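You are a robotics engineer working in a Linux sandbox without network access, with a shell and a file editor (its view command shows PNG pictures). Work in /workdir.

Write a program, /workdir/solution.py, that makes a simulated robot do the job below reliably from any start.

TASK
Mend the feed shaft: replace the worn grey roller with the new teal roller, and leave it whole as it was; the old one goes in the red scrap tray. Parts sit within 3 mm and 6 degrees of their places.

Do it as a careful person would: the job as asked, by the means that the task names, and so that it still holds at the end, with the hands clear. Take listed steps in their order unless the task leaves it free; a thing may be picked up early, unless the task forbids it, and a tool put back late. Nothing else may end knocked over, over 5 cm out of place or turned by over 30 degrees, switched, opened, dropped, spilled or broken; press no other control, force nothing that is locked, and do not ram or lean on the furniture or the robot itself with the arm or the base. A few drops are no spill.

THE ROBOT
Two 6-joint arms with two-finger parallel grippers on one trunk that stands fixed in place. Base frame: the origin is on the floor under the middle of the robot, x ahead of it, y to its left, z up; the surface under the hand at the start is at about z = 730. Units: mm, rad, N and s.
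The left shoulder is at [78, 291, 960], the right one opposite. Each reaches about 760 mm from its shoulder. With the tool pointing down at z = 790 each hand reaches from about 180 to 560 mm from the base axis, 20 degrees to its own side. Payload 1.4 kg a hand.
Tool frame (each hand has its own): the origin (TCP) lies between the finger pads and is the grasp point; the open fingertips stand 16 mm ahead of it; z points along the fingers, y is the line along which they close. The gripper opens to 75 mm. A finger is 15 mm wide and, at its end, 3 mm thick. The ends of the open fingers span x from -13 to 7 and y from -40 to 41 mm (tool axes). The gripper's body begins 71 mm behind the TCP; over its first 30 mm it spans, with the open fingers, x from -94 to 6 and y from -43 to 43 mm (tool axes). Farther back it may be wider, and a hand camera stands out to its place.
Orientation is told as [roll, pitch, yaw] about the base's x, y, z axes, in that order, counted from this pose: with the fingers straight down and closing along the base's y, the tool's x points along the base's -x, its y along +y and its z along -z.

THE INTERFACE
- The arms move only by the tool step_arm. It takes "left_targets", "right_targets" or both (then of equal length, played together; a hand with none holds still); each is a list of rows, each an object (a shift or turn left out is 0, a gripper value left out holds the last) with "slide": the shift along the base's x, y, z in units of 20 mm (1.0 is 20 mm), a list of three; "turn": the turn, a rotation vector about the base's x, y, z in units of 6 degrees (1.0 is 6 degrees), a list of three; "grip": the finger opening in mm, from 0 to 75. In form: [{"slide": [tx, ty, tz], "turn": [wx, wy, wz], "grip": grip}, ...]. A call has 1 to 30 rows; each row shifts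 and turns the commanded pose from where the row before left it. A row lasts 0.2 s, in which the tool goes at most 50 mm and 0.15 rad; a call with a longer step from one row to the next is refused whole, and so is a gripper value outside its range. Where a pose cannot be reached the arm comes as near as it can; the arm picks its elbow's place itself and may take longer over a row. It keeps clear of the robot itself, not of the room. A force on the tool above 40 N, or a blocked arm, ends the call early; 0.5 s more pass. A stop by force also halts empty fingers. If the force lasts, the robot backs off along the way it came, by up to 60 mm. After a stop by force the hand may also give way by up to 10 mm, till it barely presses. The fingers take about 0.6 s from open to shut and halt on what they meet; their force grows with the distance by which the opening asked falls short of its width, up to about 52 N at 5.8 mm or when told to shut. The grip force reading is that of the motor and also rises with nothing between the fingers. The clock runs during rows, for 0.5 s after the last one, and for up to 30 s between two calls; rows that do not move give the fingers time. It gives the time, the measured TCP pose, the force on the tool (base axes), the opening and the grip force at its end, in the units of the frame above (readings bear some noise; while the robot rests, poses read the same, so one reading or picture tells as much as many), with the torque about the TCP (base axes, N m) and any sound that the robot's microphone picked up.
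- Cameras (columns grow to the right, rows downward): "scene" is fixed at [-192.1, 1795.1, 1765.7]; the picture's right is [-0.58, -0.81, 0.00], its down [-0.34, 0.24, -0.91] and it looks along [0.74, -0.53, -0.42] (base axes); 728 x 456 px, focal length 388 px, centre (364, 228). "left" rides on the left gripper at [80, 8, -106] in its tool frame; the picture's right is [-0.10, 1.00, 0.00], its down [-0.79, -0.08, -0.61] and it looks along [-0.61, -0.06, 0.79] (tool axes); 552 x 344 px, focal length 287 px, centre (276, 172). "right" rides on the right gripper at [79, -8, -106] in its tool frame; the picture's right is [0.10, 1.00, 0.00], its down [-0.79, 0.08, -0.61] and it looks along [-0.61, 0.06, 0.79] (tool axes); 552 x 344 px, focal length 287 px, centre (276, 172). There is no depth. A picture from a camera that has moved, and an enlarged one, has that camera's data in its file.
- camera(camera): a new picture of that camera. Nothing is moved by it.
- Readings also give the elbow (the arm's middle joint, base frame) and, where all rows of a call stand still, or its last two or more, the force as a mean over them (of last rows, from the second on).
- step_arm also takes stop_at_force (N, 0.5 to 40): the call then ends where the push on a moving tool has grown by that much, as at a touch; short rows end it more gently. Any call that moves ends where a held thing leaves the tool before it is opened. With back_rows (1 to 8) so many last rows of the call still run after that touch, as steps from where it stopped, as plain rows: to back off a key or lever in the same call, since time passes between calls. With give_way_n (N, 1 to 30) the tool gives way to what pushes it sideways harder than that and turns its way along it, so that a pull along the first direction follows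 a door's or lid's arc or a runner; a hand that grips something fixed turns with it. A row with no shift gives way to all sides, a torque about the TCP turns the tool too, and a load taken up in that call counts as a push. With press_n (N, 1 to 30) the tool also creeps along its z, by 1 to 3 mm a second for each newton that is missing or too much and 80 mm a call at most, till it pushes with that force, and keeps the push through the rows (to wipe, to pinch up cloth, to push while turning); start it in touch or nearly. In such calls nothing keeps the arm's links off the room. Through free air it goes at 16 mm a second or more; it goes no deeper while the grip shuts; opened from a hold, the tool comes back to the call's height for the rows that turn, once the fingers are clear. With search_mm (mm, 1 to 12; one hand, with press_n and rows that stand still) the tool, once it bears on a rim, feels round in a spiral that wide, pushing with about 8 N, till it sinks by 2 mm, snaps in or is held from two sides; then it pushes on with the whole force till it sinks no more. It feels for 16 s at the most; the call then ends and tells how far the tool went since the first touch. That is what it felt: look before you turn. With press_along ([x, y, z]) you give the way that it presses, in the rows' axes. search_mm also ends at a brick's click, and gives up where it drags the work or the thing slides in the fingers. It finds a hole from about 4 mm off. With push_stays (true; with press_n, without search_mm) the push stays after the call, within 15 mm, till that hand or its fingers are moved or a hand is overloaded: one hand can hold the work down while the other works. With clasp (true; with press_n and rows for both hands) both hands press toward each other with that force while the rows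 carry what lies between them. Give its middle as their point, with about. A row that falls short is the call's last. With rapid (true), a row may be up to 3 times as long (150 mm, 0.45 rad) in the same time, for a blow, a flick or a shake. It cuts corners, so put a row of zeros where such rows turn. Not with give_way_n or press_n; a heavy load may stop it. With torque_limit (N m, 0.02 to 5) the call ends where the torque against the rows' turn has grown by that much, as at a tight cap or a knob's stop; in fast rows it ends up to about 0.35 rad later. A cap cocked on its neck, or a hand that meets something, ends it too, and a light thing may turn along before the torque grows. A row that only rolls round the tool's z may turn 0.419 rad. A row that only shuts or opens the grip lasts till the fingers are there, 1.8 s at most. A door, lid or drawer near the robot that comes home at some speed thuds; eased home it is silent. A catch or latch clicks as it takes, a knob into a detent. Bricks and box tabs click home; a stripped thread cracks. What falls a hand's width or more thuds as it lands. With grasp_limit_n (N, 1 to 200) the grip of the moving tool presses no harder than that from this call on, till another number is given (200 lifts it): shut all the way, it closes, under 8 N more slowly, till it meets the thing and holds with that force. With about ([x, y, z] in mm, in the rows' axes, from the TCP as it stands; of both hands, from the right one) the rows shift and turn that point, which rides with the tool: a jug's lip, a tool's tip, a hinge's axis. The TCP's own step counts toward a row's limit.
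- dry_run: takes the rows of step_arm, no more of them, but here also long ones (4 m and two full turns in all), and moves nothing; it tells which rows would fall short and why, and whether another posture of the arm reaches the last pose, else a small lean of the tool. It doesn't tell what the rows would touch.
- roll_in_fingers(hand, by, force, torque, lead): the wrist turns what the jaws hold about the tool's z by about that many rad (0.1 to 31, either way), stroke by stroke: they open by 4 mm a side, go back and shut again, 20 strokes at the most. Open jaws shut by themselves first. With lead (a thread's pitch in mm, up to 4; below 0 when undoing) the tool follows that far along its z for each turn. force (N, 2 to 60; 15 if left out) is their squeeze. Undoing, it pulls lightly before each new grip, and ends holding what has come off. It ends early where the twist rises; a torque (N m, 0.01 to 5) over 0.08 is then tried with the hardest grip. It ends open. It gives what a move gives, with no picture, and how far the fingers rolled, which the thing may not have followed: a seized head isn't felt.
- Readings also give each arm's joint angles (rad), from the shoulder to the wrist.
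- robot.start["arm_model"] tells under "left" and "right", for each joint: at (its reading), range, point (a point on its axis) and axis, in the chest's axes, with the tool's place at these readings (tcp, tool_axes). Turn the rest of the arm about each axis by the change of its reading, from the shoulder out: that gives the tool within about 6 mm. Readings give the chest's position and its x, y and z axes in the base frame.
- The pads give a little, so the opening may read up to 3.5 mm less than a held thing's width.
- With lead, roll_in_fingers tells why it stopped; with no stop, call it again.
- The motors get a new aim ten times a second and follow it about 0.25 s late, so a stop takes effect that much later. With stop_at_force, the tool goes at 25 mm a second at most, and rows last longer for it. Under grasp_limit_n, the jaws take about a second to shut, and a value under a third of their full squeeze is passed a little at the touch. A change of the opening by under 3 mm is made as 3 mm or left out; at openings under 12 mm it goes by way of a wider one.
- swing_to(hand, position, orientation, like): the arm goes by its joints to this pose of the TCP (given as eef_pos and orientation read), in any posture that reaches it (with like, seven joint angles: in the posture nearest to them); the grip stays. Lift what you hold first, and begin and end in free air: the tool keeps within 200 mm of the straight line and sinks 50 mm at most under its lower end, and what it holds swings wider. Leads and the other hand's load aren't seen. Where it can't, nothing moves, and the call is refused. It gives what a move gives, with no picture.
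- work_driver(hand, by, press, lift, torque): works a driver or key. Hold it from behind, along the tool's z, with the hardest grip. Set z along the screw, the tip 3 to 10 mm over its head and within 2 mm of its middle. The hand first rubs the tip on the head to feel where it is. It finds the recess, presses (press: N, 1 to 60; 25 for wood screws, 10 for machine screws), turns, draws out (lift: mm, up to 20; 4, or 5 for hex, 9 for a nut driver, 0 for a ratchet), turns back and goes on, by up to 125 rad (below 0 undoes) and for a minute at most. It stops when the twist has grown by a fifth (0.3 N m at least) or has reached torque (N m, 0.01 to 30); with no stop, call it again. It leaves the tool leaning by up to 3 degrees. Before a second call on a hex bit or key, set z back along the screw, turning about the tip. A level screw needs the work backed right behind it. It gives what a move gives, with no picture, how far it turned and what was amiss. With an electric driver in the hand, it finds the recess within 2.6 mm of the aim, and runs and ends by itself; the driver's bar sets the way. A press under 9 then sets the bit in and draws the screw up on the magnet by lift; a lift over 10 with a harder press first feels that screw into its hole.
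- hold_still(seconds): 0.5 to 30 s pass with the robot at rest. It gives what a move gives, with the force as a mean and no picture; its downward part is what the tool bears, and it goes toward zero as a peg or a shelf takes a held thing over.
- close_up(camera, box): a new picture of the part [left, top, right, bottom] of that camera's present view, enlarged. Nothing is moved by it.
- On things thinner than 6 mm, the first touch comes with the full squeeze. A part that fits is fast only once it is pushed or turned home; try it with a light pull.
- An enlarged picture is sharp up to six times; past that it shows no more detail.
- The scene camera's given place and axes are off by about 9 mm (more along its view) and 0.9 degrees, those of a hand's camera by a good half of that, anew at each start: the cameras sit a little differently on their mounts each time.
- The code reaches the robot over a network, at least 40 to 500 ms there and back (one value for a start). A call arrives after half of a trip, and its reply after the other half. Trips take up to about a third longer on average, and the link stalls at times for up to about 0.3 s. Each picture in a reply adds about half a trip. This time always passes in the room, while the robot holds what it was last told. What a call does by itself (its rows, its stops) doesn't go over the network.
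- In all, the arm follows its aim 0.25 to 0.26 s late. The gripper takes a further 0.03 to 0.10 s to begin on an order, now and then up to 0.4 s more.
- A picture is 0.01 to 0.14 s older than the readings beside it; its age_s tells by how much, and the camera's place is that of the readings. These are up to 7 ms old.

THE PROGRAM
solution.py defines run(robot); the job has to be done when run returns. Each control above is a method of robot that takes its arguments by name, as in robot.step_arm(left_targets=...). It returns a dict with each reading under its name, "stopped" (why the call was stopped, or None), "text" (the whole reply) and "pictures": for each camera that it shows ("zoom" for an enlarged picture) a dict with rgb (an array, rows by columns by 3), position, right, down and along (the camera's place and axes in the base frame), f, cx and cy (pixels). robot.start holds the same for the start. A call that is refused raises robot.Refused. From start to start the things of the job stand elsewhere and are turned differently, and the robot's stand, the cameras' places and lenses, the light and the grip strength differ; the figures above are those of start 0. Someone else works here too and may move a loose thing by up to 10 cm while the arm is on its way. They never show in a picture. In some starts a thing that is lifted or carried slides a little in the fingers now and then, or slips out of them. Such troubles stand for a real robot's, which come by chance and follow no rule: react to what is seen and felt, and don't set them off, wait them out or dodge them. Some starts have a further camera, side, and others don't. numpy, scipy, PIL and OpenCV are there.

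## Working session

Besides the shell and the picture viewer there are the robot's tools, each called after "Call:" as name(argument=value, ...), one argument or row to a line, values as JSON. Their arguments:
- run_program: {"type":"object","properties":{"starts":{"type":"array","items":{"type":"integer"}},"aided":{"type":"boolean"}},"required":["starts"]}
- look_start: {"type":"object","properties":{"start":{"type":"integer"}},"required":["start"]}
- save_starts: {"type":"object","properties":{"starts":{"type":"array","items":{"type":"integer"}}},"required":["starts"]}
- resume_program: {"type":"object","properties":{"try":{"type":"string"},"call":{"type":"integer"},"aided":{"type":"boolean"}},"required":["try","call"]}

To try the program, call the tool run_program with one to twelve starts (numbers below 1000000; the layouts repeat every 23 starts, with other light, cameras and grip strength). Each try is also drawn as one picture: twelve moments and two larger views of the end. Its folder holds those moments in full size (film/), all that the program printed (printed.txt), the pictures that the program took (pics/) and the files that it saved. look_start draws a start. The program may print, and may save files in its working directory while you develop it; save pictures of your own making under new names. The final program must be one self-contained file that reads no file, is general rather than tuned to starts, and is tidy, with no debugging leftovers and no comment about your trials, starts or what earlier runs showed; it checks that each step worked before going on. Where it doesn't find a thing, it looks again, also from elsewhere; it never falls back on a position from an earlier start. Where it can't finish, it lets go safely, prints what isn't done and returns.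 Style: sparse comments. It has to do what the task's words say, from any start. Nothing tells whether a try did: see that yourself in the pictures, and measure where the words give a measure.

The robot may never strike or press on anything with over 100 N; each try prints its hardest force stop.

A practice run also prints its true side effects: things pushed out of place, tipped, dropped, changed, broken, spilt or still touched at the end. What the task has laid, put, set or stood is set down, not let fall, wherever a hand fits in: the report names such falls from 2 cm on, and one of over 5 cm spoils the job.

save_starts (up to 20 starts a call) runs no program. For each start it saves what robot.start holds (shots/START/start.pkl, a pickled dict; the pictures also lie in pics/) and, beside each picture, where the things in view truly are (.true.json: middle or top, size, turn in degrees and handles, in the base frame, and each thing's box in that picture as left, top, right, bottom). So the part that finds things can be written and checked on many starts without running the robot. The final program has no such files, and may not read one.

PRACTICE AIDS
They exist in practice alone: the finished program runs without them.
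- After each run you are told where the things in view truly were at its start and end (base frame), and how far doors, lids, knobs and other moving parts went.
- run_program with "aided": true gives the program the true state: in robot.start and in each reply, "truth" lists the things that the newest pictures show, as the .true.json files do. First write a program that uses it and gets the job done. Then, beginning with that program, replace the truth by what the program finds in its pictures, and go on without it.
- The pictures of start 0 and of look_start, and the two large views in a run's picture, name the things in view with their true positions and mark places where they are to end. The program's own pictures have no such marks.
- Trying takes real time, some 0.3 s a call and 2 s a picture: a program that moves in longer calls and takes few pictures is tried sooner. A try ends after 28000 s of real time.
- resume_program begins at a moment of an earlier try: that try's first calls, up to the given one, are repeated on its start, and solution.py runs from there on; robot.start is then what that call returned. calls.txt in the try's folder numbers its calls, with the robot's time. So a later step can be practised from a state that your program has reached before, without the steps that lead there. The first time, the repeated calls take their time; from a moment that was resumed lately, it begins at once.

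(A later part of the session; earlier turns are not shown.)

Call:
run_program(
  starts=[190,176,138,142,122,123,126,150,129,132,134,113],
)

```text
start 190: the program ran to its end; ended at 739 s after 440 calls; force stops 0; side effects: none; picture: runs/078_start190/film.png
truly, at the start (base frame, mm): feed shaft stand middle [513.0, 86.0, 792.0], turned -44.0 degrees; new teal roller middle [388.0, -211.0, 754.0], turned -142.0 degrees; feed roller middle [513.0, 86.0, 819.0], turned -44.0 degrees; drive gear middle [513.0, 86.0, 839.0], turned -44.0 degrees; retaining cap middle [513.0, 86.0, 854.0], turned -44.0 degrees; worn grey roller middle [515.0, 89.0, 775.0], turned -44.0 degrees; scrap top [440.0, 284.0, 734.0], turned -126.0 degrees; red scrap tray middle [440.0, 284.0, 746.0], turned -126.0 degrees; roller board middle [426.0, -188.0, 734.0], turned -72.0 degrees
truly, at the end (base frame, mm): feed shaft stand middle [513.0, 87.0, 792.0], turned -44.0 degrees; bronze bush middle [513.0, 87.0, 755.0], turned -46.0 degrees; new teal roller middle [516.0, 89.0, 775.0], turned -44.0 degrees; shaft spacer middle [513.0, 86.0, 798.0], turned -40.0 degrees; feed roller middle [513.0, 87.0, 819.0], turned -40.0 degrees; drive gear middle [513.0, 86.0, 839.0], turned -48.0 degrees; retaining cap middle [513.0, 87.0, 854.0], turned -41.0 degrees; worn grey roller middle [443.0, 289.0, 749.0], turned -2.0 degrees; scrap top [442.0, 284.0, 734.0], turned -126.0 degrees; red scrap tray middle [442.0, 284.0, 746.0], turned -126.0 degrees; roller board middle [426.0, -188.0, 734.0], turned -72.0 degrees
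Done: the shaft is mended and the worn roller scrapped.

start 176: the program ran to its end; ended at 696 s after 453 calls; force stops 0; side effects: none; picture: runs/078_start176/film.png
truly, at the start (base frame, mm): feed shaft stand middle [470.0, 191.0, 792.0], turned -55.0 degrees; new teal roller middle [450.0, -90.0, 754.0], turned 39.0 degrees; feed roller middle [470.0, 191.0, 819.0], turned -55.0 degrees; drive gear middle [470.0, 191.0, 839.0], turned -55.0 degrees; retaining cap middle [470.0, 191.0, 854.0], turned -55.0 degrees; worn grey roller middle [473.0, 193.0, 775.0], turned -55.0 degrees; scrap top [521.0, 351.0, 734.0], turned -72.0 degrees; red scrap tray middle [521.0, 351.0, 746.0], turned -72.0 degrees; roller board middle [502.0, -15.0, 734.0], turned -82.0 degrees
truly, at the end (base frame, mm): feed shaft stand middle [471.0, 193.0, 792.0], turned -54.0 degrees; new teal roller middle [474.0, 195.0, 775.0], turned -53.0 degrees; shaft spacer middle [471.0, 193.0, 798.0], turned -51.0 degrees; feed roller middle [471.0, 192.0, 819.0], turned -50.0 degrees; drive gear middle [471.0, 192.0, 839.0], turned -54.0 degrees; retaining cap middle [471.0, 193.0, 854.0], turned -56.0 degrees; worn grey roller middle [524.0, 355.0, 749.0], turned 5.0 degrees; scrap top [523.0, 351.0, 734.0], turned -72.0 degrees; red scrap tray middle [523.0, 351.0, 746.0], turned -72.0 degrees
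Done: the shaft is mended and the worn roller scrapped.

start 138: the program ran to its end; ended at 640 s after 405 calls; force stops 0; side effects: none; picture: runs/078_start138/film.png
truly, at the start (base frame, mm): feed shaft stand middle [500.0, 103.0, 792.0], turned -129.0 degrees; new teal roller middle [428.0, -133.0, 754.0], turned -110.0 degrees; shaft spacer middle [500.0, 103.0, 798.0], turned -129.0 degrees; feed roller middle [500.0, 103.0, 819.0], turned -129.0 degrees; drive gear middle [500.0, 103.0, 839.0], turned -129.0 degrees; retaining cap middle [500.0, 103.0, 854.0], turned -129.0 degrees; worn grey roller middle [503.0, 101.0, 775.0], turned -129.0 degrees; scrap top [490.0, 319.0, 734.0], turned -73.0 degrees; roller board middle [407.0, -167.0, 734.0], turned -85.0 degrees; red scrap tray middle [490.0, 319.0, 746.0], turned -73.0 degrees
truly, at the end (base frame, mm): feed shaft stand middle [500.0, 103.0, 792.0], turned -129.0 degrees; bronze bush middle [500.0, 103.0, 755.0], turned -116.0 degrees; new teal roller middle [503.0, 101.0, 775.0], turned -130.0 degrees; shaft spacer middle [500.0, 103.0, 798.0], turned -130.0 degrees; feed roller middle [500.0, 103.0, 819.0], turned -128.0 degrees; drive gear middle [500.0, 103.0, 839.0], turned -131.0 degrees; retaining cap middle [500.0, 103.0, 854.0], turned -133.0 degrees; worn grey roller middle [494.0, 319.0, 749.0], turned -88.0 degrees; scrap top [492.0, 319.0, 734.0], turned -73.0 degrees; red scrap tray middle [492.0, 319.0, 746.0], turned -73.0 degrees; roller board middle [407.0, -167.0, 734.0], turned -85.0 degrees
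Done: the shaft is mended and the worn roller scrapped.

start 142: the program ran to its end; ended at 966 s after 560 calls; force stops 0; side effects: none; picture: runs/078_start142/film.png
truly, at the start (base frame, mm): feed shaft stand middle [465.0, 207.0, 792.0], turned -98.0 degrees; new teal roller middle [440.0, -126.0, 754.0], turned -48.0 degrees; shaft spacer middle [465.0, 207.0, 798.0], turned -98.0 degrees; feed roller middle [465.0, 207.0, 819.0], turned -98.0 degrees; drive gear middle [465.0, 207.0, 839.0], turned -98.0 degrees; retaining cap middle [465.0, 207.0, 854.0], turned -98.0 degrees; worn grey roller middle [468.0, 207.0, 775.0], turned -98.0 degrees; scrap top [491.0, 363.0, 734.0], turned -97.0 degrees; roller board middle [459.0, -33.0, 734.0], turned -91.0 degrees; red scrap tray middle [491.0, 363.0, 746.0], turned -97.0 degrees; feed shaft leaflet middle [716.0, 229.0, 863.0], turned -90.0 degrees
truly, at the end (base frame, mm): feed shaft stand middle [465.0, 208.0, 792.0], turned -99.0 degrees; bronze bush middle [465.0, 208.0, 755.0], turned -84.0 degrees; new teal roller middle [469.0, 207.0, 775.0], turned -100.0 degrees; shaft spacer middle [465.0, 207.0, 798.0], turned -85.0 degrees; feed roller middle [465.0, 207.0, 819.0], turned -85.0 degrees; drive gear middle [465.0, 207.0, 839.0], turned -98.0 degrees; retaining cap middle [465.0, 208.0, 854.0], turned -108.0 degrees; worn grey roller middle [492.0, 367.0, 749.0], turned -68.0 degrees; scrap top [492.0, 363.0, 734.0], turned -97.0 degrees; red scrap tray middle [492.0, 363.0, 746.0], turned -97.0 degrees; roller board middle [459.0, -33.0, 734.0], turned -91.0 degrees
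Done: the shaft is mended and the worn roller scrapped.

start 122: the program ran to its end; ended at 830 s after 477 calls; force stops 0; side effects: none; picture: runs/078_start122/film.png
truly, at the start (base frame, mm): feed shaft stand middle [526.0, 65.0, 792.0], turned -85.0 degrees; new teal roller middle [446.0, -215.0, 754.0], turned 74.0 degrees; feed roller middle [526.0, 65.0, 819.0], turned -85.0 degrees; drive gear middle [526.0, 65.0, 839.0], turned -85.0 degrees; retaining cap middle [526.0, 65.0, 854.0], turned -85.0 degrees; worn grey roller middle [530.0, 65.0, 775.0], turned -85.0 degrees; scrap top [453.0, 281.0, 734.0], turned -117.0 degrees; red scrap tray middle [453.0, 281.0, 746.0], turned -117.0 degrees; roller board middle [457.0, -127.0, 734.0], turned -93.0 degrees
truly, at the end (base frame, mm): feed shaft stand middle [526.0, 65.0, 792.0], turned -85.0 degrees; bronze bush middle [526.0, 65.0, 755.0], turned -82.0 degrees; new teal roller middle [530.0, 65.0, 775.0], turned -86.0 degrees; shaft spacer middle [526.0, 64.0, 798.0], turned -84.0 degrees; feed roller middle [526.0, 65.0, 819.0], turned -83.0 degrees; drive gear middle [526.0, 65.0, 839.0], turned -85.0 degrees; retaining cap middle [526.0, 65.0, 854.0], turned -91.0 degrees; worn grey roller middle [456.0, 283.0, 749.0], turned -69.0 degrees; scrap top [455.0, 280.0, 734.0], turned -117.0 degrees; red scrap tray middle [455.0, 280.0, 746.0], turned -117.0 degrees; roller board middle [456.0, -127.0, 734.0], turned -93.0 degrees
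Setback: the new teal roller isn't where it was
Done: the shaft is mended and the worn roller scrapped.

start 123: the program ran to its end; ended at 808 s after 471 calls; force stops 0; side effects: none; picture: runs/078_start123/film.png
truly, at the start (base frame, mm): feed shaft stand middle [479.0, 37.0, 792.0], turned -136.0 degrees; new teal roller middle [434.0, -271.0, 754.0], turned 71.0 degrees; shaft spacer middle [479.0, 37.0, 798.0], turned -136.0 degrees; feed roller middle [479.0, 37.0, 819.0], turned -136.0 degrees; drive gear middle [479.0, 37.0, 839.0], turned -136.0 degrees; retaining cap middle [479.0, 37.0, 854.0], turned -136.0 degrees; worn grey roller middle [481.0, 34.0, 775.0], turned -136.0 degrees; scrap top [546.0, 205.0, 734.0], turned -114.0 degrees; roller board middle [505.0, -227.0, 734.0], turned -105.0 degrees; red scrap tray middle [546.0, 205.0, 746.0], turned -114.0 degrees
truly, at the end (base frame, mm): feed shaft stand middle [479.0, 38.0, 792.0], turned -134.0 degrees; bronze bush middle [479.0, 38.0, 755.0], turned -135.0 degrees; new teal roller middle [481.0, 35.0, 775.0], turned -138.0 degrees; shaft spacer middle [479.0, 38.0, 798.0], turned -141.0 degrees; feed roller middle [479.0, 38.0, 819.0], turned -145.0 degrees; drive gear middle [479.0, 38.0, 839.0], turned -134.0 degrees; retaining cap middle [479.0, 38.0, 854.0], turned -135.0 degrees; worn grey roller middle [549.0, 208.0, 749.0], turned -100.0 degrees; scrap top [548.0, 205.0, 734.0], turned -114.0 degrees; roller board middle [505.0, -227.0, 734.0], turned -105.0 degrees; red scrap tray middle [548.0, 205.0, 746.0], turned -114.0 degrees
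Done: the shaft is mended and the worn roller scrapped.

start 126: the program ran to its end; ended at 765 s after 458 calls; force stops 0; side effects: none; picture: runs/078_start126/film.png
truly, at the start (base frame, mm): feed shaft stand middle [464.0, 1.0, 792.0], turned -98.0 degrees; new teal roller middle [399.0, -255.0, 754.0], turned -8.0 degrees; shaft spacer middle [464.0, 1.0, 798.0], turned -98.0 degrees; feed roller middle [464.0, 1.0, 819.0], turned -98.0 degrees; drive gear middle [464.0, 1.0, 839.0], turned -98.0 degrees; retaining cap middle [464.0, 1.0, 854.0], turned -98.0 degrees; worn grey roller middle [467.0, 0.0, 775.0], turned -98.0 degrees; scrap top [396.0, 152.0, 734.0], turned -112.0 degrees; roller board middle [383.0, -231.0, 734.0], turned -76.0 degrees; red scrap tray middle [396.0, 152.0, 746.0], turned -112.0 degrees; feed shaft leaflet middle [670.0, -49.0, 863.0], turned -83.0 degrees
truly, at the end (base frame, mm): feed shaft stand middle [464.0, 1.0, 792.0], turned -98.0 degrees; bronze bush middle [464.0, 1.0, 755.0], turned -109.0 degrees; new teal roller middle [467.0, 0.0, 775.0], turned -99.0 degrees; shaft spacer middle [464.0, 1.0, 798.0], turned -87.0 degrees; feed roller middle [464.0, 1.0, 819.0], turned -97.0 degrees; drive gear middle [464.0, 1.0, 839.0], turned -94.0 degrees; retaining cap middle [464.0, 1.0, 854.0], turned -95.0 degrees; worn grey roller middle [401.0, 155.0, 749.0], turned -94.0 degrees; scrap top [398.0, 152.0, 734.0], turned -112.0 degrees; roller board middle [383.0, -231.0, 734.0], turned -76.0 degrees; red scrap tray middle [398.0, 152.0, 746.0], turned -112.0 degrees
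Done: the shaft is mended and the worn roller scrapped.

start 150: the program ran to its end; ended at 709 s after 467 calls; force stops 0; side effects: none; picture: runs/078_start150/film.png
truly, at the start (base frame, mm): feed shaft stand middle [472.0, -76.0, 792.0], turned -124.0 degrees; new teal roller middle [545.0, -277.0, 752.0], turned -154.0 degrees; shaft spacer middle [472.0, -76.0, 798.0], turned -124.0 degrees; feed roller middle [472.0, -76.0, 819.0], turned -124.0 degrees; drive gear middle [472.0, -76.0, 839.0], turned -124.0 degrees; retaining cap middle [472.0, -76.0, 854.0], turned -124.0 degrees; worn grey roller middle [475.0, -78.0, 775.0], turned -124.0 degrees; scrap top [465.0, 127.0, 734.0], turned -94.0 degrees; roller board middle [447.0, -287.0, 734.0], turned -63.0 degrees; red scrap tray middle [465.0, 127.0, 746.0], turned -94.0 degrees
truly, at the end (base frame, mm): feed shaft stand middle [472.0, -76.0, 792.0], turned -124.0 degrees; bronze bush middle [472.0, -77.0, 755.0], turned -108.0 degrees; new teal roller middle [475.0, -78.0, 775.0], turned -127.0 degrees; shaft spacer middle [472.0, -77.0, 798.0], turned -128.0 degrees; feed roller middle [472.0, -77.0, 819.0], turned -128.0 degrees; drive gear middle [472.0, -76.0, 839.0], turned -123.0 degrees; retaining cap middle [472.0, -76.0, 854.0], turned -126.0 degrees; worn grey roller middle [468.0, 124.0, 749.0], turned -101.0 degrees; scrap top [467.0, 126.0, 734.0], turned -94.0 degrees; roller board middle [448.0, -287.0, 734.0], turned -63.0 degrees; red scrap tray middle [467.0, 126.0, 746.0], turned -94.0 degrees
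Done: the shaft is mended and the worn roller scrapped.

start 129: the program ran to its end; ended at 771 s after 434 calls; force stops 0; side effects: none; picture: runs/078_start129/film.png
truly, at the start (base frame, mm): feed shaft stand middle [473.0, 148.0, 792.0], turned -91.0 degrees; new teal roller middle [398.0, -24.0, 754.0], turned 161.0 degrees; feed roller middle [473.0, 148.0, 819.0], turned -91.0 degrees; drive gear middle [473.0, 148.0, 839.0], turned -91.0 degrees; retaining cap middle [473.0, 148.0, 854.0], turned -91.0 degrees; worn grey roller middle [476.0, 148.0, 775.0], turned -91.0 degrees; scrap top [422.0, 336.0, 734.0], turned -95.0 degrees; red scrap tray middle [422.0, 336.0, 746.0], turned -95.0 degrees; roller board middle [380.0, -96.0, 734.0], turned -73.0 degrees; feed shaft leaflet middle [665.0, 167.0, 863.0], turned -95.0 degrees
truly, at the end (base frame, mm): feed shaft stand middle [473.0, 148.0, 792.0], turned -91.0 degrees; bronze bush middle [473.0, 148.0, 755.0], turned -92.0 degrees; new teal roller middle [476.0, 148.0, 775.0], turned -92.0 degrees; shaft spacer middle [473.0, 148.0, 798.0], turned -95.0 degrees; feed roller middle [473.0, 148.0, 819.0], turned -83.0 degrees; drive gear middle [472.0, 148.0, 839.0], turned -93.0 degrees; retaining cap middle [473.0, 148.0, 854.0], turned -93.0 degrees; worn grey roller middle [422.0, 338.0, 749.0], turned -62.0 degrees; scrap top [423.0, 336.0, 734.0], turned -95.0 degrees; red scrap tray middle [423.0, 336.0, 746.0], turned -95.0 degrees; roller board middle [380.0, -96.0, 734.0], turned -73.0 degrees
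Setback: the new teal roller isn't on its seat
Done: the shaft is mended and the worn roller scrapped.

start 132: the program ran to its end; ended at 957 s after 475 calls; force stops 0; side effects: none; picture: runs/078_start132/film.png
truly, at the start (base frame, mm): feed shaft stand middle [478.0, 63.0, 792.0], turned -108.0 degrees; new teal roller middle [393.0, -240.0, 754.0], turned -47.0 degrees; shaft spacer middle [478.0, 63.0, 798.0], turned -108.0 degrees; feed roller middle [478.0, 63.0, 819.0], turned -108.0 degrees; drive gear middle [478.0, 63.0, 839.0], turned -108.0 degrees; retaining cap middle [478.0, 63.0, 854.0], turned -108.0 degrees; worn grey roller middle [481.0, 62.0, 775.0], turned -108.0 degrees; scrap top [479.0, 259.0, 734.0], turned -87.0 degrees; roller board middle [408.0, -147.0, 734.0], turned -96.0 degrees; red scrap tray middle [479.0, 259.0, 746.0], turned -87.0 degrees
truly, at the end (base frame, mm): feed shaft stand middle [476.0, 64.0, 792.0], turned -109.0 degrees; bronze bush middle [476.0, 64.0, 755.0], turned -110.0 degrees; new teal roller middle [479.0, 63.0, 775.0], turned -110.0 degrees; shaft spacer middle [476.0, 64.0, 798.0], turned -124.0 degrees; feed roller middle [476.0, 64.0, 819.0], turned -118.0 degrees; drive gear middle [476.0, 64.0, 839.0], turned -109.0 degrees; retaining cap middle [476.0, 64.0, 854.0], turned -105.0 degrees; worn grey roller middle [480.0, 265.0, 749.0], turned -74.0 degrees; scrap top [480.0, 259.0, 734.0], turned -87.0 degrees; red scrap tray middle [480.0, 259.0, 746.0], turned -87.0 degrees; roller board middle [408.0, -147.0, 734.0], turned -96.0 degrees
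Setback: the feed roller slipped out of the left hand
Done: the shaft is mended and the worn roller scrapped.

start 134: the program ran to its end; ended at 736 s after 401 calls; force stops 0; side effects: none; picture: runs/078_start134/film.png
truly, at the start (base frame, mm): feed shaft stand middle [478.0, 106.0, 792.0], turned -153.0 degrees; new teal roller middle [494.0, -103.0, 754.0], turned -151.0 degrees; drive gear middle [478.0, 106.0, 839.0], turned -153.0 degrees; retaining cap middle [478.0, 106.0, 854.0], turned -153.0 degrees; worn grey roller middle [480.0, 103.0, 775.0], turned -153.0 degrees; scrap top [579.0, 323.0, 734.0], turned -67.0 degrees; red scrap tray middle [579.0, 323.0, 746.0], turned -67.0 degrees; roller board middle [533.0, -147.0, 734.0], turned -102.0 degrees
truly, at the end (base frame, mm): feed shaft stand middle [479.0, 106.0, 792.0], turned -153.0 degrees; bronze bush middle [478.0, 106.0, 755.0], turned -126.0 degrees; new teal roller middle [480.0, 103.0, 775.0], turned -153.0 degrees; shaft spacer middle [479.0, 106.0, 798.0], turned -151.0 degrees; feed roller middle [479.0, 106.0, 819.0], turned -151.0 degrees; drive gear middle [478.0, 106.0, 839.0], turned -153.0 degrees; retaining cap middle [479.0, 106.0, 854.0], turned -149.0 degrees; worn grey roller middle [581.0, 322.0, 749.0], turned -108.0 degrees; scrap top [580.0, 323.0, 734.0], turned -67.0 degrees; red scrap tray middle [580.0, 323.0, 746.0], turned -67.0 degrees; roller board middle [534.0, -147.0, 734.0], turned -102.0 degrees
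Done: the shaft is mended and the worn roller scrapped.

start 113: the program ran to its end; ended at 784 s after 456 calls; force stops 0; side effects: none; picture: runs/078_start113/film.png
truly, at the start (base frame, mm): feed shaft stand middle [486.0, 103.0, 792.0], turned -87.0 degrees; new teal roller middle [397.0, -107.0, 754.0], turned 5.0 degrees; shaft spacer middle [486.0, 103.0, 798.0], turned -87.0 degrees; feed roller middle [486.0, 103.0, 819.0], turned -87.0 degrees; drive gear middle [486.0, 103.0, 839.0], turned -87.0 degrees; retaining cap middle [486.0, 103.0, 854.0], turned -87.0 degrees; worn grey roller middle [489.0, 103.0, 775.0], turned -87.0 degrees; scrap top [431.0, 275.0, 734.0], turned -111.0 degrees; red scrap tray middle [431.0, 275.0, 746.0], turned -111.0 degrees; roller board middle [405.0, -180.0, 734.0], turned -98.0 degrees; feed shaft leaflet middle [680.0, -51.0, 863.0], turned -100.0 degrees
truly, at the end (base frame, mm): feed shaft stand middle [486.0, 103.0, 792.0], turned -87.0 degrees; bronze bush middle [486.0, 103.0, 755.0], turned -85.0 degrees; new teal roller middle [489.0, 103.0, 775.0], turned -89.0 degrees; shaft spacer middle [486.0, 103.0, 798.0], turned -78.0 degrees; feed roller middle [486.0, 104.0, 819.0], turned -78.0 degrees; drive gear middle [485.0, 103.0, 839.0], turned -89.0 degrees; retaining cap middle [486.0, 103.0, 854.0], turned -85.0 degrees; worn grey roller middle [433.0, 276.0, 749.0], turned -72.0 degrees; scrap top [432.0, 275.0, 734.0], turned -111.0 degrees; red scrap tray middle [432.0, 275.0, 746.0], turned -111.0 degrees; roller board middle [405.0, -180.0, 734.0], turned -98.0 degrees
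Done: the shaft is mended and the worn roller scrapped.
```

View /workdir/runs/078_start132/film.png

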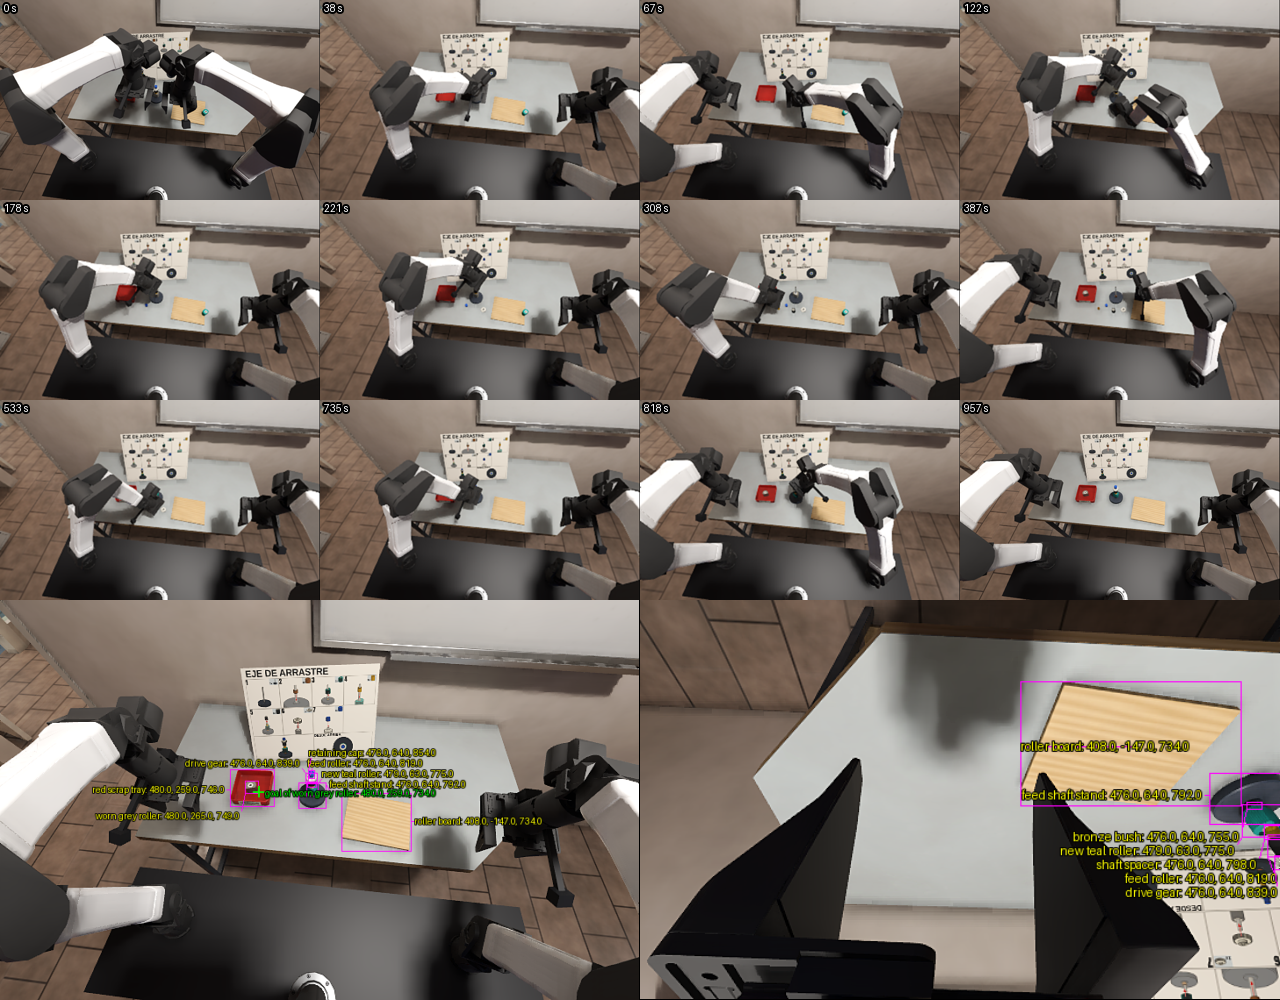

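View /workdir/runs/078_start129/film.png

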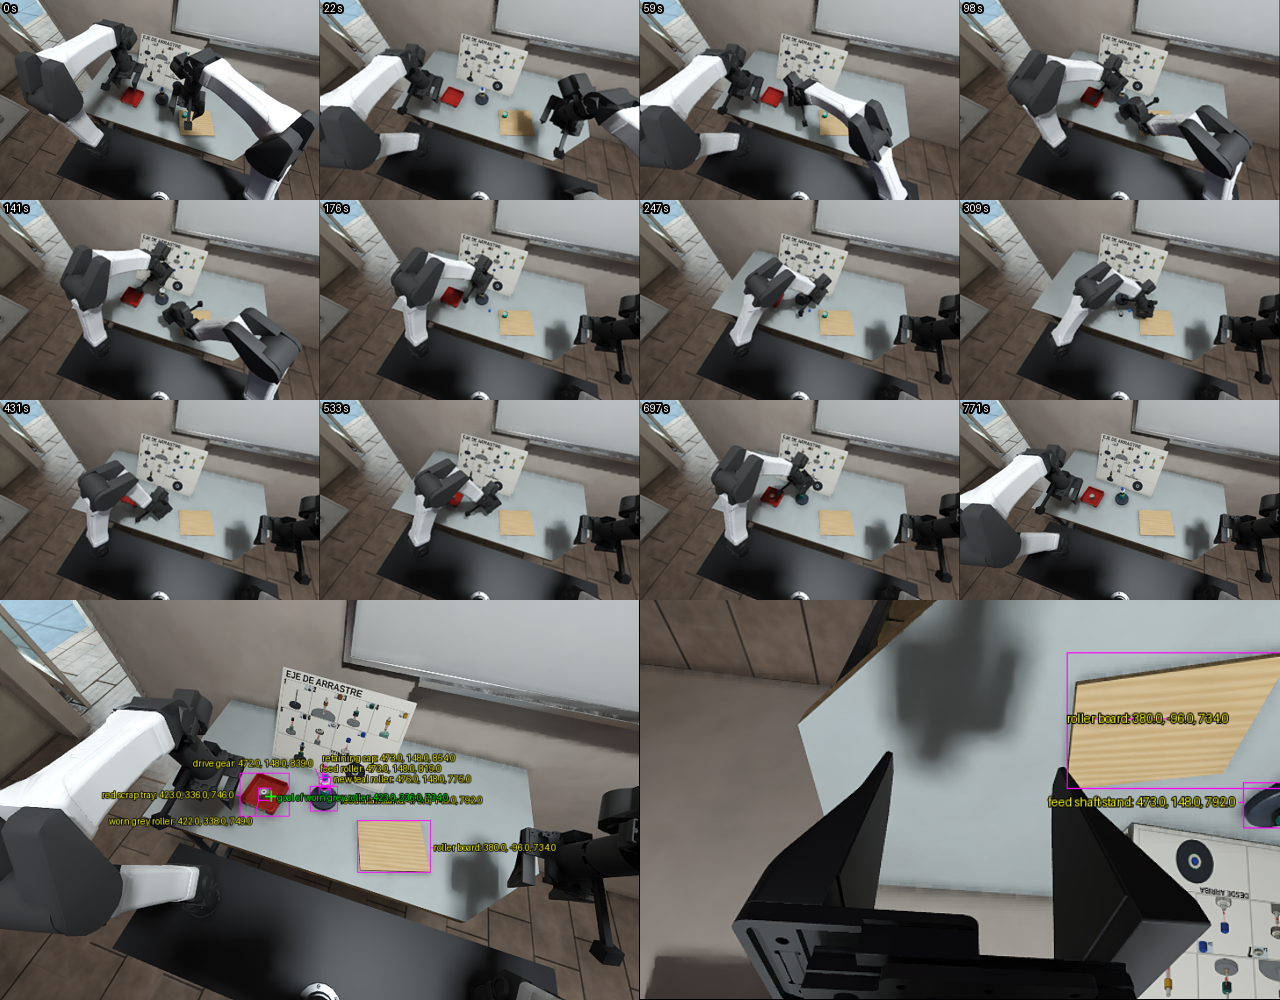

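```bash
cd /workdir; ls runs/078_start132; cat /tmp/seq.py; cat /tmp/m1.py; head -5 runs/078_start132/calls.txt | cut -c1-250; grep -n -i "thud\|slip\|left the\|leaves" runs/078_start*/calls.txt | cut -c1-250 | head -20
```

```text
calls.txt
film
film.png
pics
printed.txt
solution.py
import sys,glob,re
run=sys.argv[1]; a=int(sys.argv[2]); b=int(sys.argv[3])
calls=[l.split() for l in open('/workdir/runs/%s/calls.txt'%run)]
pics=[p.split('/')[-1] for p in sorted(glob.glob('/workdir/runs/%s/pics/*.png'%run)) if not p.split('/')[-1].startswith('000')]
k=0; out=[]; t0=0
for c in calls:
    n,t=int(c[0]),float(c[1])
    if c[3]!='step_arm':
        if a<=n<=b: out.append('<%d:p%s>'%(n,pics[k][:3]))
        k+=1
    elif a<=n<=b: out.append('%.1f'%(t-t0))
    t0=t
print(' '.join(out))
import sys,glob,cv2,numpy as np
run=sys.argv[1]; cols=int(sys.argv[2]); ims=[]
for n in sys.argv[3:]:
    f=glob.glob(f'runs/{run}/pics/{n}_*.png')[0]; im=cv2.imread(f)[::-1,::-1]; im=np.ascontiguousarray(im[:,146:406]); im=(255*(im/255.)**.75).astype('u1')
    cv2.putText(im,n,(3,16),0,.6,(0,0,255),2); ims.append(im)
while len(ims)%cols: ims.append(0*ims[0])
cv2.imwrite('/tmp/m1.png',np.vstack([np.hstack(ims[i:i+cols]) for i in range(0,len(ims),cols)]))
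1 3.1 s step_arm
2 5.7 s step_arm
3 6.1 s camera
4 8.8 s step_arm
5 9.3 s camera
```

```bash
cd /workdir; python3 /tmp/seq.py 078_start132 60 340; echo; python3 /tmp/seq.py 078_start129 150 260; ls runs/078_start132/pics | grep png | wc -l
```

```text
1.9 1.8 2.0 2.0 1.9 5.4 1.9 2.0 5.8 4.0 <70:p090> 2.5 2.7 1.8 2.0 <75:p096> 2.1 2.8 <78:p100> 2.0 1.8 1.8 1.4 2.4 1.8 4.1 <86:p109> 2.4 3.0 2.1 1.9 <91:p115> <92:p116> 1.9 3.2 <95:p119> 1.9 1.7 1.8 1.5 2.4 1.9 4.6 1.3 1.9 1.4 1.6 3.3 <108:p135> <109:p136> 3.5 <111:p138> 2.1 2.8 <114:p141> 1.9 1.7 1.2 1.8 1.8 1.4 3.6 1.7 3.9 <124:p153> 2.5 2.8 1.8 2.0 <129:p158> 2.2 2.8 <132:p162> 1.9 1.7 1.8 1.4 4.3 1.8 4.5 <140:p171> 2.5 3.0 1.8 2.0 <145:p177> 3.5 <147:p179> 2.0 3.8 <150:p182> 1.9 1.8 1.2 1.8 1.2 1.9 1.8 1.4 5.4 1.9 <161:p194> 4.8 <163:p197> 2.5 5.2 1.7 2.2 2.8 <169:p203> 2.8 2.4 3.7 <173:p208> 2.0 1.4 1.8 1.2 1.8 1.7 2.1 <181:p216> 5.5 <183:p219> 2.5 3.0 1.8 2.0 <188:p224> 2.0 4.0 4.4 <192:p229> 1.9 1.5 1.7 1.8 2.0 <198:p235> 4.2 1.9 3.8 <202:p239> 2.2 <204:p242> 1.8 <206:p244> <207:p245> 1.4 1.8 <210:p248> <211:p249> 3.6 3.2 8.4 2.2 1.7 2.3 <218:p257> 2.1 3.8 3.6 <222:p261> 2.0 1.4 1.8 1.8 2.0 <228:p268> 4.5 1.7 3.8 <232:p272> 2.5 <234:p274> 1.8 <236:p276> <237:p277> 1.6 1.8 <240:p280> <241:p281> 1.6 1.7 <244:p284> <245:p286> 3.5 5.0 1.8 2.1 <250:p291> 2.0 3.9 2.8 <254:p295> 1.9 1.4 1.8 1.8 2.0 <260:p302> 4.1 1.5 3.8 <264:p306> 2.5 <266:p308> 2.0 <268:p310> <269:p311> 1.4 1.8 <272:p314> <273:p315> 3.5 3.2 2.3 1.8 2.2 <279:p322> 3.9 2.6 <282:p325> 2.2 <284:p327> 2.1 3.6 4.2 <288:p332> <289:p333> 2.0 1.4 1.8 1.8 2.0 <295:p339> 4.2 1.6 3.6 <299:p343> 2.5 <301:p345> 1.8 <303:p347> <304:p348> 1.5 1.8 <307:p351> <308:p352> 3.5 1.8 2.2 <312:p357> 2.2 3.6 2.9 <316:p361> 2.0 1.4 1.8 1.1 1.8 1.9 1.9 <324:p369> 3.6 1.7 3.8 <328:p374>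 2.5 <330:p376> 1.8 <332:p378> <333:p379> 1.5 1.8 <336:p382> <337:p383> 2.4 2.6 2.1

<150:p182> 2.2 4.9 1.5 1.8 3.2 <156:p189> 1.6 5.0 <159:p192> 1.7 1.2 1.5 2.1 1.8 <165:p199> 5.6 1.4 4.6 <169:p203> 2.1 <171:p206> 1.6 <173:p208> <174:p209> 1.2 1.6 <177:p212> <178:p213> 3.2 6.7 1.2 6.0 1.5 2.1 <185:p221> 3.0 1.6 2.2 1.4 4.2 2.2 <192:p229> <193:p230> 3.2 <195:p232> 2.3 2.6 <198:p235> 1.6 1.2 1.6 1.0 1.6 1.6 1.8 <206:p244> 3.8 1.3 3.8 <210:p248> 2.2 <212:p250> 1.6 <214:p252> <215:p253> 1.1 1.4 <218:p256> <219:p257> 3.1 4.6 1.6 2.0 <224:p263> 1.8 3.8 3.0 <228:p267> 1.6 1.2 1.7 0.9 1.7 1.5 1.8 <236:p276> 3.9 1.3 3.8 <240:p280> 2.2 <242:p282> 1.6 <244:p284> <245:p285> 1.2 1.4 <248:p289> <249:p290> 3.2 3.6 1.6 2.0 <254:p295> 3.4 2.8 <257:p298> 4.1 3.0 <260:p302>
122
```

```bash
cd /workdir; python3 /tmp/m1.py 078_start132 6 119 135 136 138 141 153 158 162 171 177 179 182 && cp /tmp/m1.png /tmp/a132.png; python3 /tmp/m1.py 078_start129 6 208 209 212 213 221 229 && cp /tmp/m1.png /tmp/a129.png; python3 /tmp/seq.py 078_start132 340 480
```

```text
2.1 1.8 <342:p388> <343:p389> 2.5 2.1 2.0 2.8 1.4 1.8 2.2 <351:p398> 3.9 2.6 <354:p401> 2.1 <356:p403> 2.1 3.6 3.7 <360:p407> 1.9 1.7 1.3 1.7 2.9 3.0 1.8 2.2 1.8 3.8 4.2 <372:p420> 1.9 1.8 3.3 1.4 3.0 1.8 2.2 1.7 4.2 3.9 <383:p431> 1.9 1.8 1.2 1.8 1.2 1.8 2.7 4.7 1.8 2.2 4.2 3.6 <396:p445> 2.2 <398:p447> 4.1 3.3 <401:p450> 2.0 3.2 4.2 <405:p455> 2.0 1.9 1.2 1.9 1.2 1.8 2.8 1.4 2.2 1.8 2.2 3.0 <418:p468> 2.2 <420:p470> 4.0 3.3 <423:p473> 1.9 3.4 <426:p476> 2.1 2.0 1.2 2.0 2.8 3.3 1.9 2.2 3.8 3.6 <437:p488> 2.1 <439:p490> 4.0 3.3 <442:p493> 1.9 3.2 4.2 <446:p497> 1.9 1.8 3.3 1.4 2.0 1.7 2.2 2.3 <455:p507> 2.2 <457:p509> 4.0 3.3 <460:p512> 3.2 <462:p514> 1.7 1.8 1.4 1.8 1.4 1.7 1.4 1.5 1.4 1.6 1.4 1.7 2.3
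```

View /tmp/a132.png

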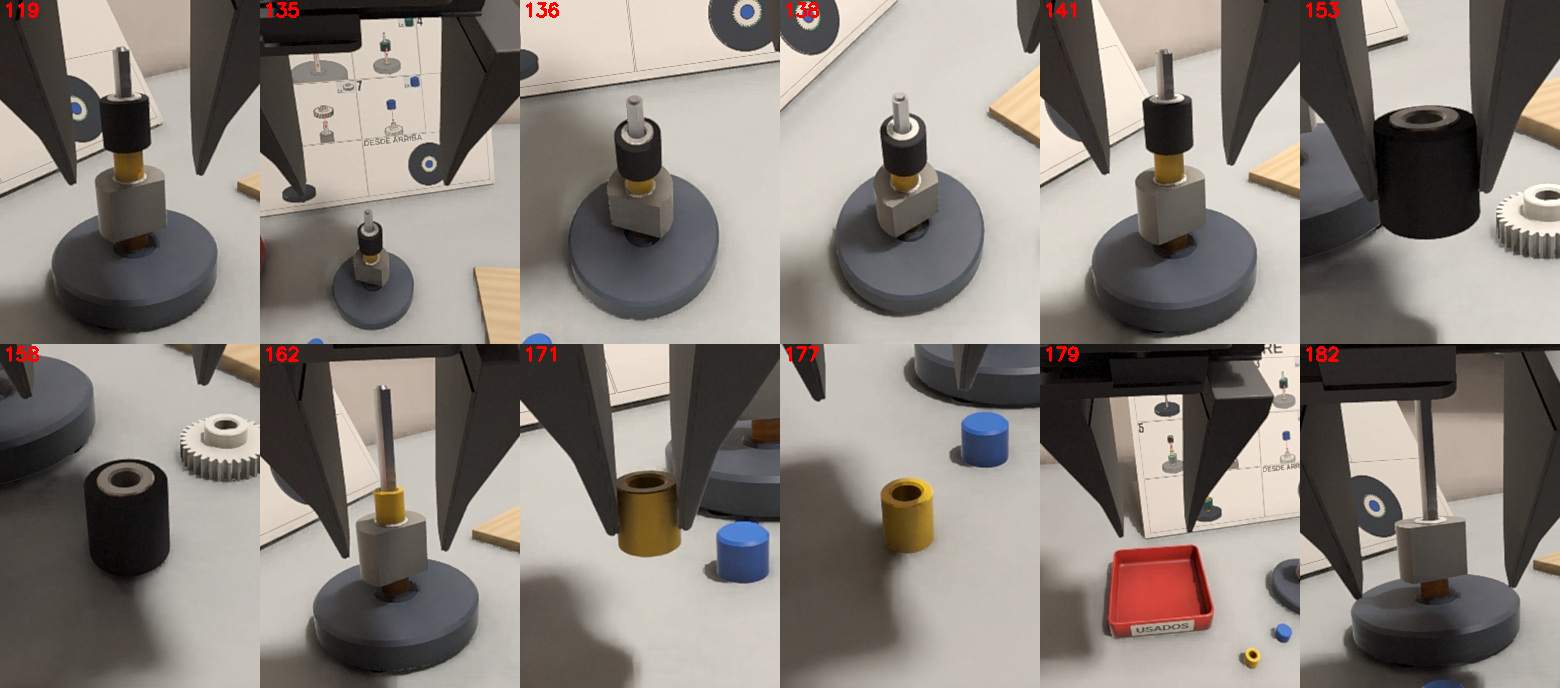

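View /tmp/a129.png

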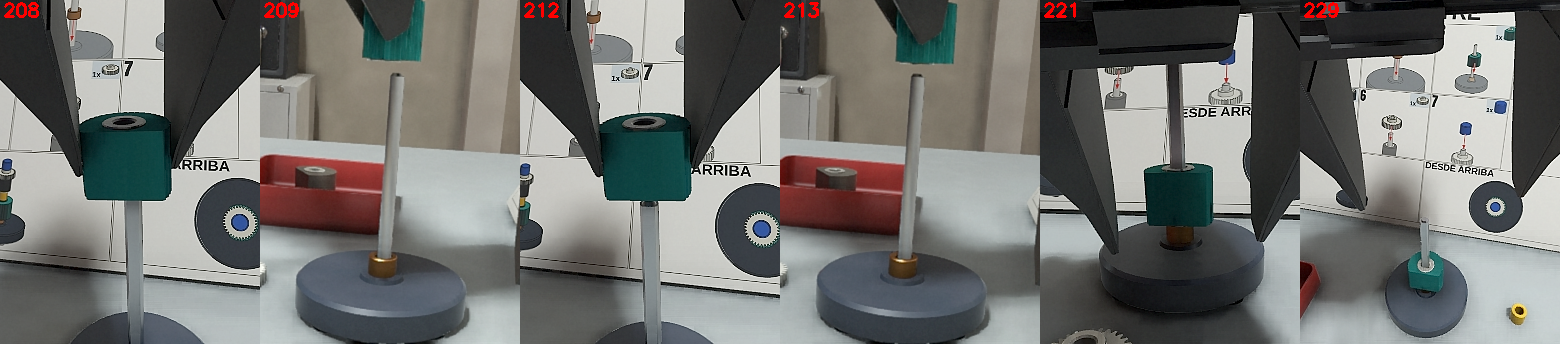

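```bash
cd /workdir; cmp solution.py runs/078_start113/solution.py && echo "identical to the version that ran"; awk 'length>120' solution.py | wc -l; grep -n "open(\|pickle\|truth\|imwrite\|sleep\|print(" solution.py; echo; grep -n "#" solution.py | cut -c1-170; python3 - <<'EOF'
import ast,re,collections
s=open('/workdir/solution.py').read(); t=ast.parse(s)
names=[n.name for n in ast.walk(t) if isinstance(n,(ast.FunctionDef,ast.ClassDef))]
names+=[x.id for n in t.body if isinstance(n,ast.Assign) for g in n.targets for x in ast.walk(g) if isinstance(x,ast.Name)]
names+=[(a.asname or a.name) for n in t.body if isinstance(n,(ast.Import,ast.ImportFrom)) for a in n.names]
print('unused:',[n for n in set(names) if len(re.findall(r'\b'+re.escape(n)+r'\b',s))<2 and not n.startswith('__')])
EOF
sed -n 1,25p solution.py
```

```text
identical to the version that ran
0
2107:                print("Setback:", trouble)
2118:                print("Setback:", trouble)
2126:    print("Not done: " + "; ".join(undone) if undone else "Done: the shaft is mended and the worn roller scrapped.")

20:CAMERA, WRIST = np.array([80, 0, -106]), np.array([0, 0, -210])  # in tool axes
22:JOINT_STIFFNESS = np.array([300, 300, 300, 22, 22, 22.0])  # N m / rad
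179:# edges, the outlines to rely on: s sides, b bottom, t top, n near rim, c corners of the flat, o mouth of a bore
188:    seat: float  # height of its lower end above the table when on the shaft
189:    hold: float  # height of the fingertips on it
253:TEETH, FIRST_GAP = 32, rad(-1.5)  # the gear's teeth, and where a gap lies from its key
254:PLAY = rad(26.5)  # how far a keyed part can turn either way on the shaft
260:# a finger's corners as (x, thickness, z) in tool axes
803:    WOOD = (0.16, -0.27)  # its red and blue against green, relative to the table's
1008:        self.least_gap = min(self.gap - 4, 10)  # fingers that lose a part may shut on the shaft instead
1102:        self.sounds = ["snap"]  # the cap's snaps and pops so far; it starts out fast
1105:        self.stand = self.anchor = self.tray = self.table = None  # the anchor is where the stand's turn was found
1108:        self.tried, self.avoided = [], []  # places searched in vain, and places where something was in the way
1154:            self.tops[NEW] = UP + unit((point - self.table.board_middle) * [1, 1, 0])  # or toppled off the board
1360:            found *= Pose(part.length * UP, spin([np.pi, 0, 0]))  # the ends look alike, so its top points as it did
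1380:OPENING = 20  # how much wider than a part the fingers open
1382:# the tool's pose in the part's frame, the part's width there, and a penalty for being off square
1632:        self.turns = {NEW: 0.0, GEAR: 0.0}  # of the keyed parts on the shaft, as last measured or expected
1995:            self.turn_part(GEAR, max(self.turns[NEW] - self.turns[GEAR], rad(5)))  # this also frees its key
2060:            self.make_ready(NEW)  # standing it up takes room, so this comes before any part is laid out
unused: ['run']
"""Replace the worn roller of the feed shaft and put the shaft together again.

World frame: the robot's base frame, with each arm's joint errors calibrated out by sight.
A part's frame has its origin at the middle of its lower end, z along its axis and x toward its flat.
"""
from collections import namedtuple
from copy import copy
from dataclasses import dataclass
from functools import cached_property, lru_cache, partial, reduce
from itertools import combinations, islice, product

import cv2
import numpy as np
from scipy.optimize import least_squares
from scipy.spatial import ConvexHull, KDTree
from scipy.spatial.transform import Rotation

TABLE = 730.0
UP = np.array([0.0, 0.0, 1.0])
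CAMERA, WRIST = np.array([80, 0, -106]), np.array([0, 0, -210])  # in tool axes
JOINTS = [0, 1, 3, 4, 5, 6]
JOINT_STIFFNESS = np.array([300, 300, 300, 22, 22, 22.0])  # N m / rad
LEAST_ELBOW_BEND = 0.48
rad = np.radians
```

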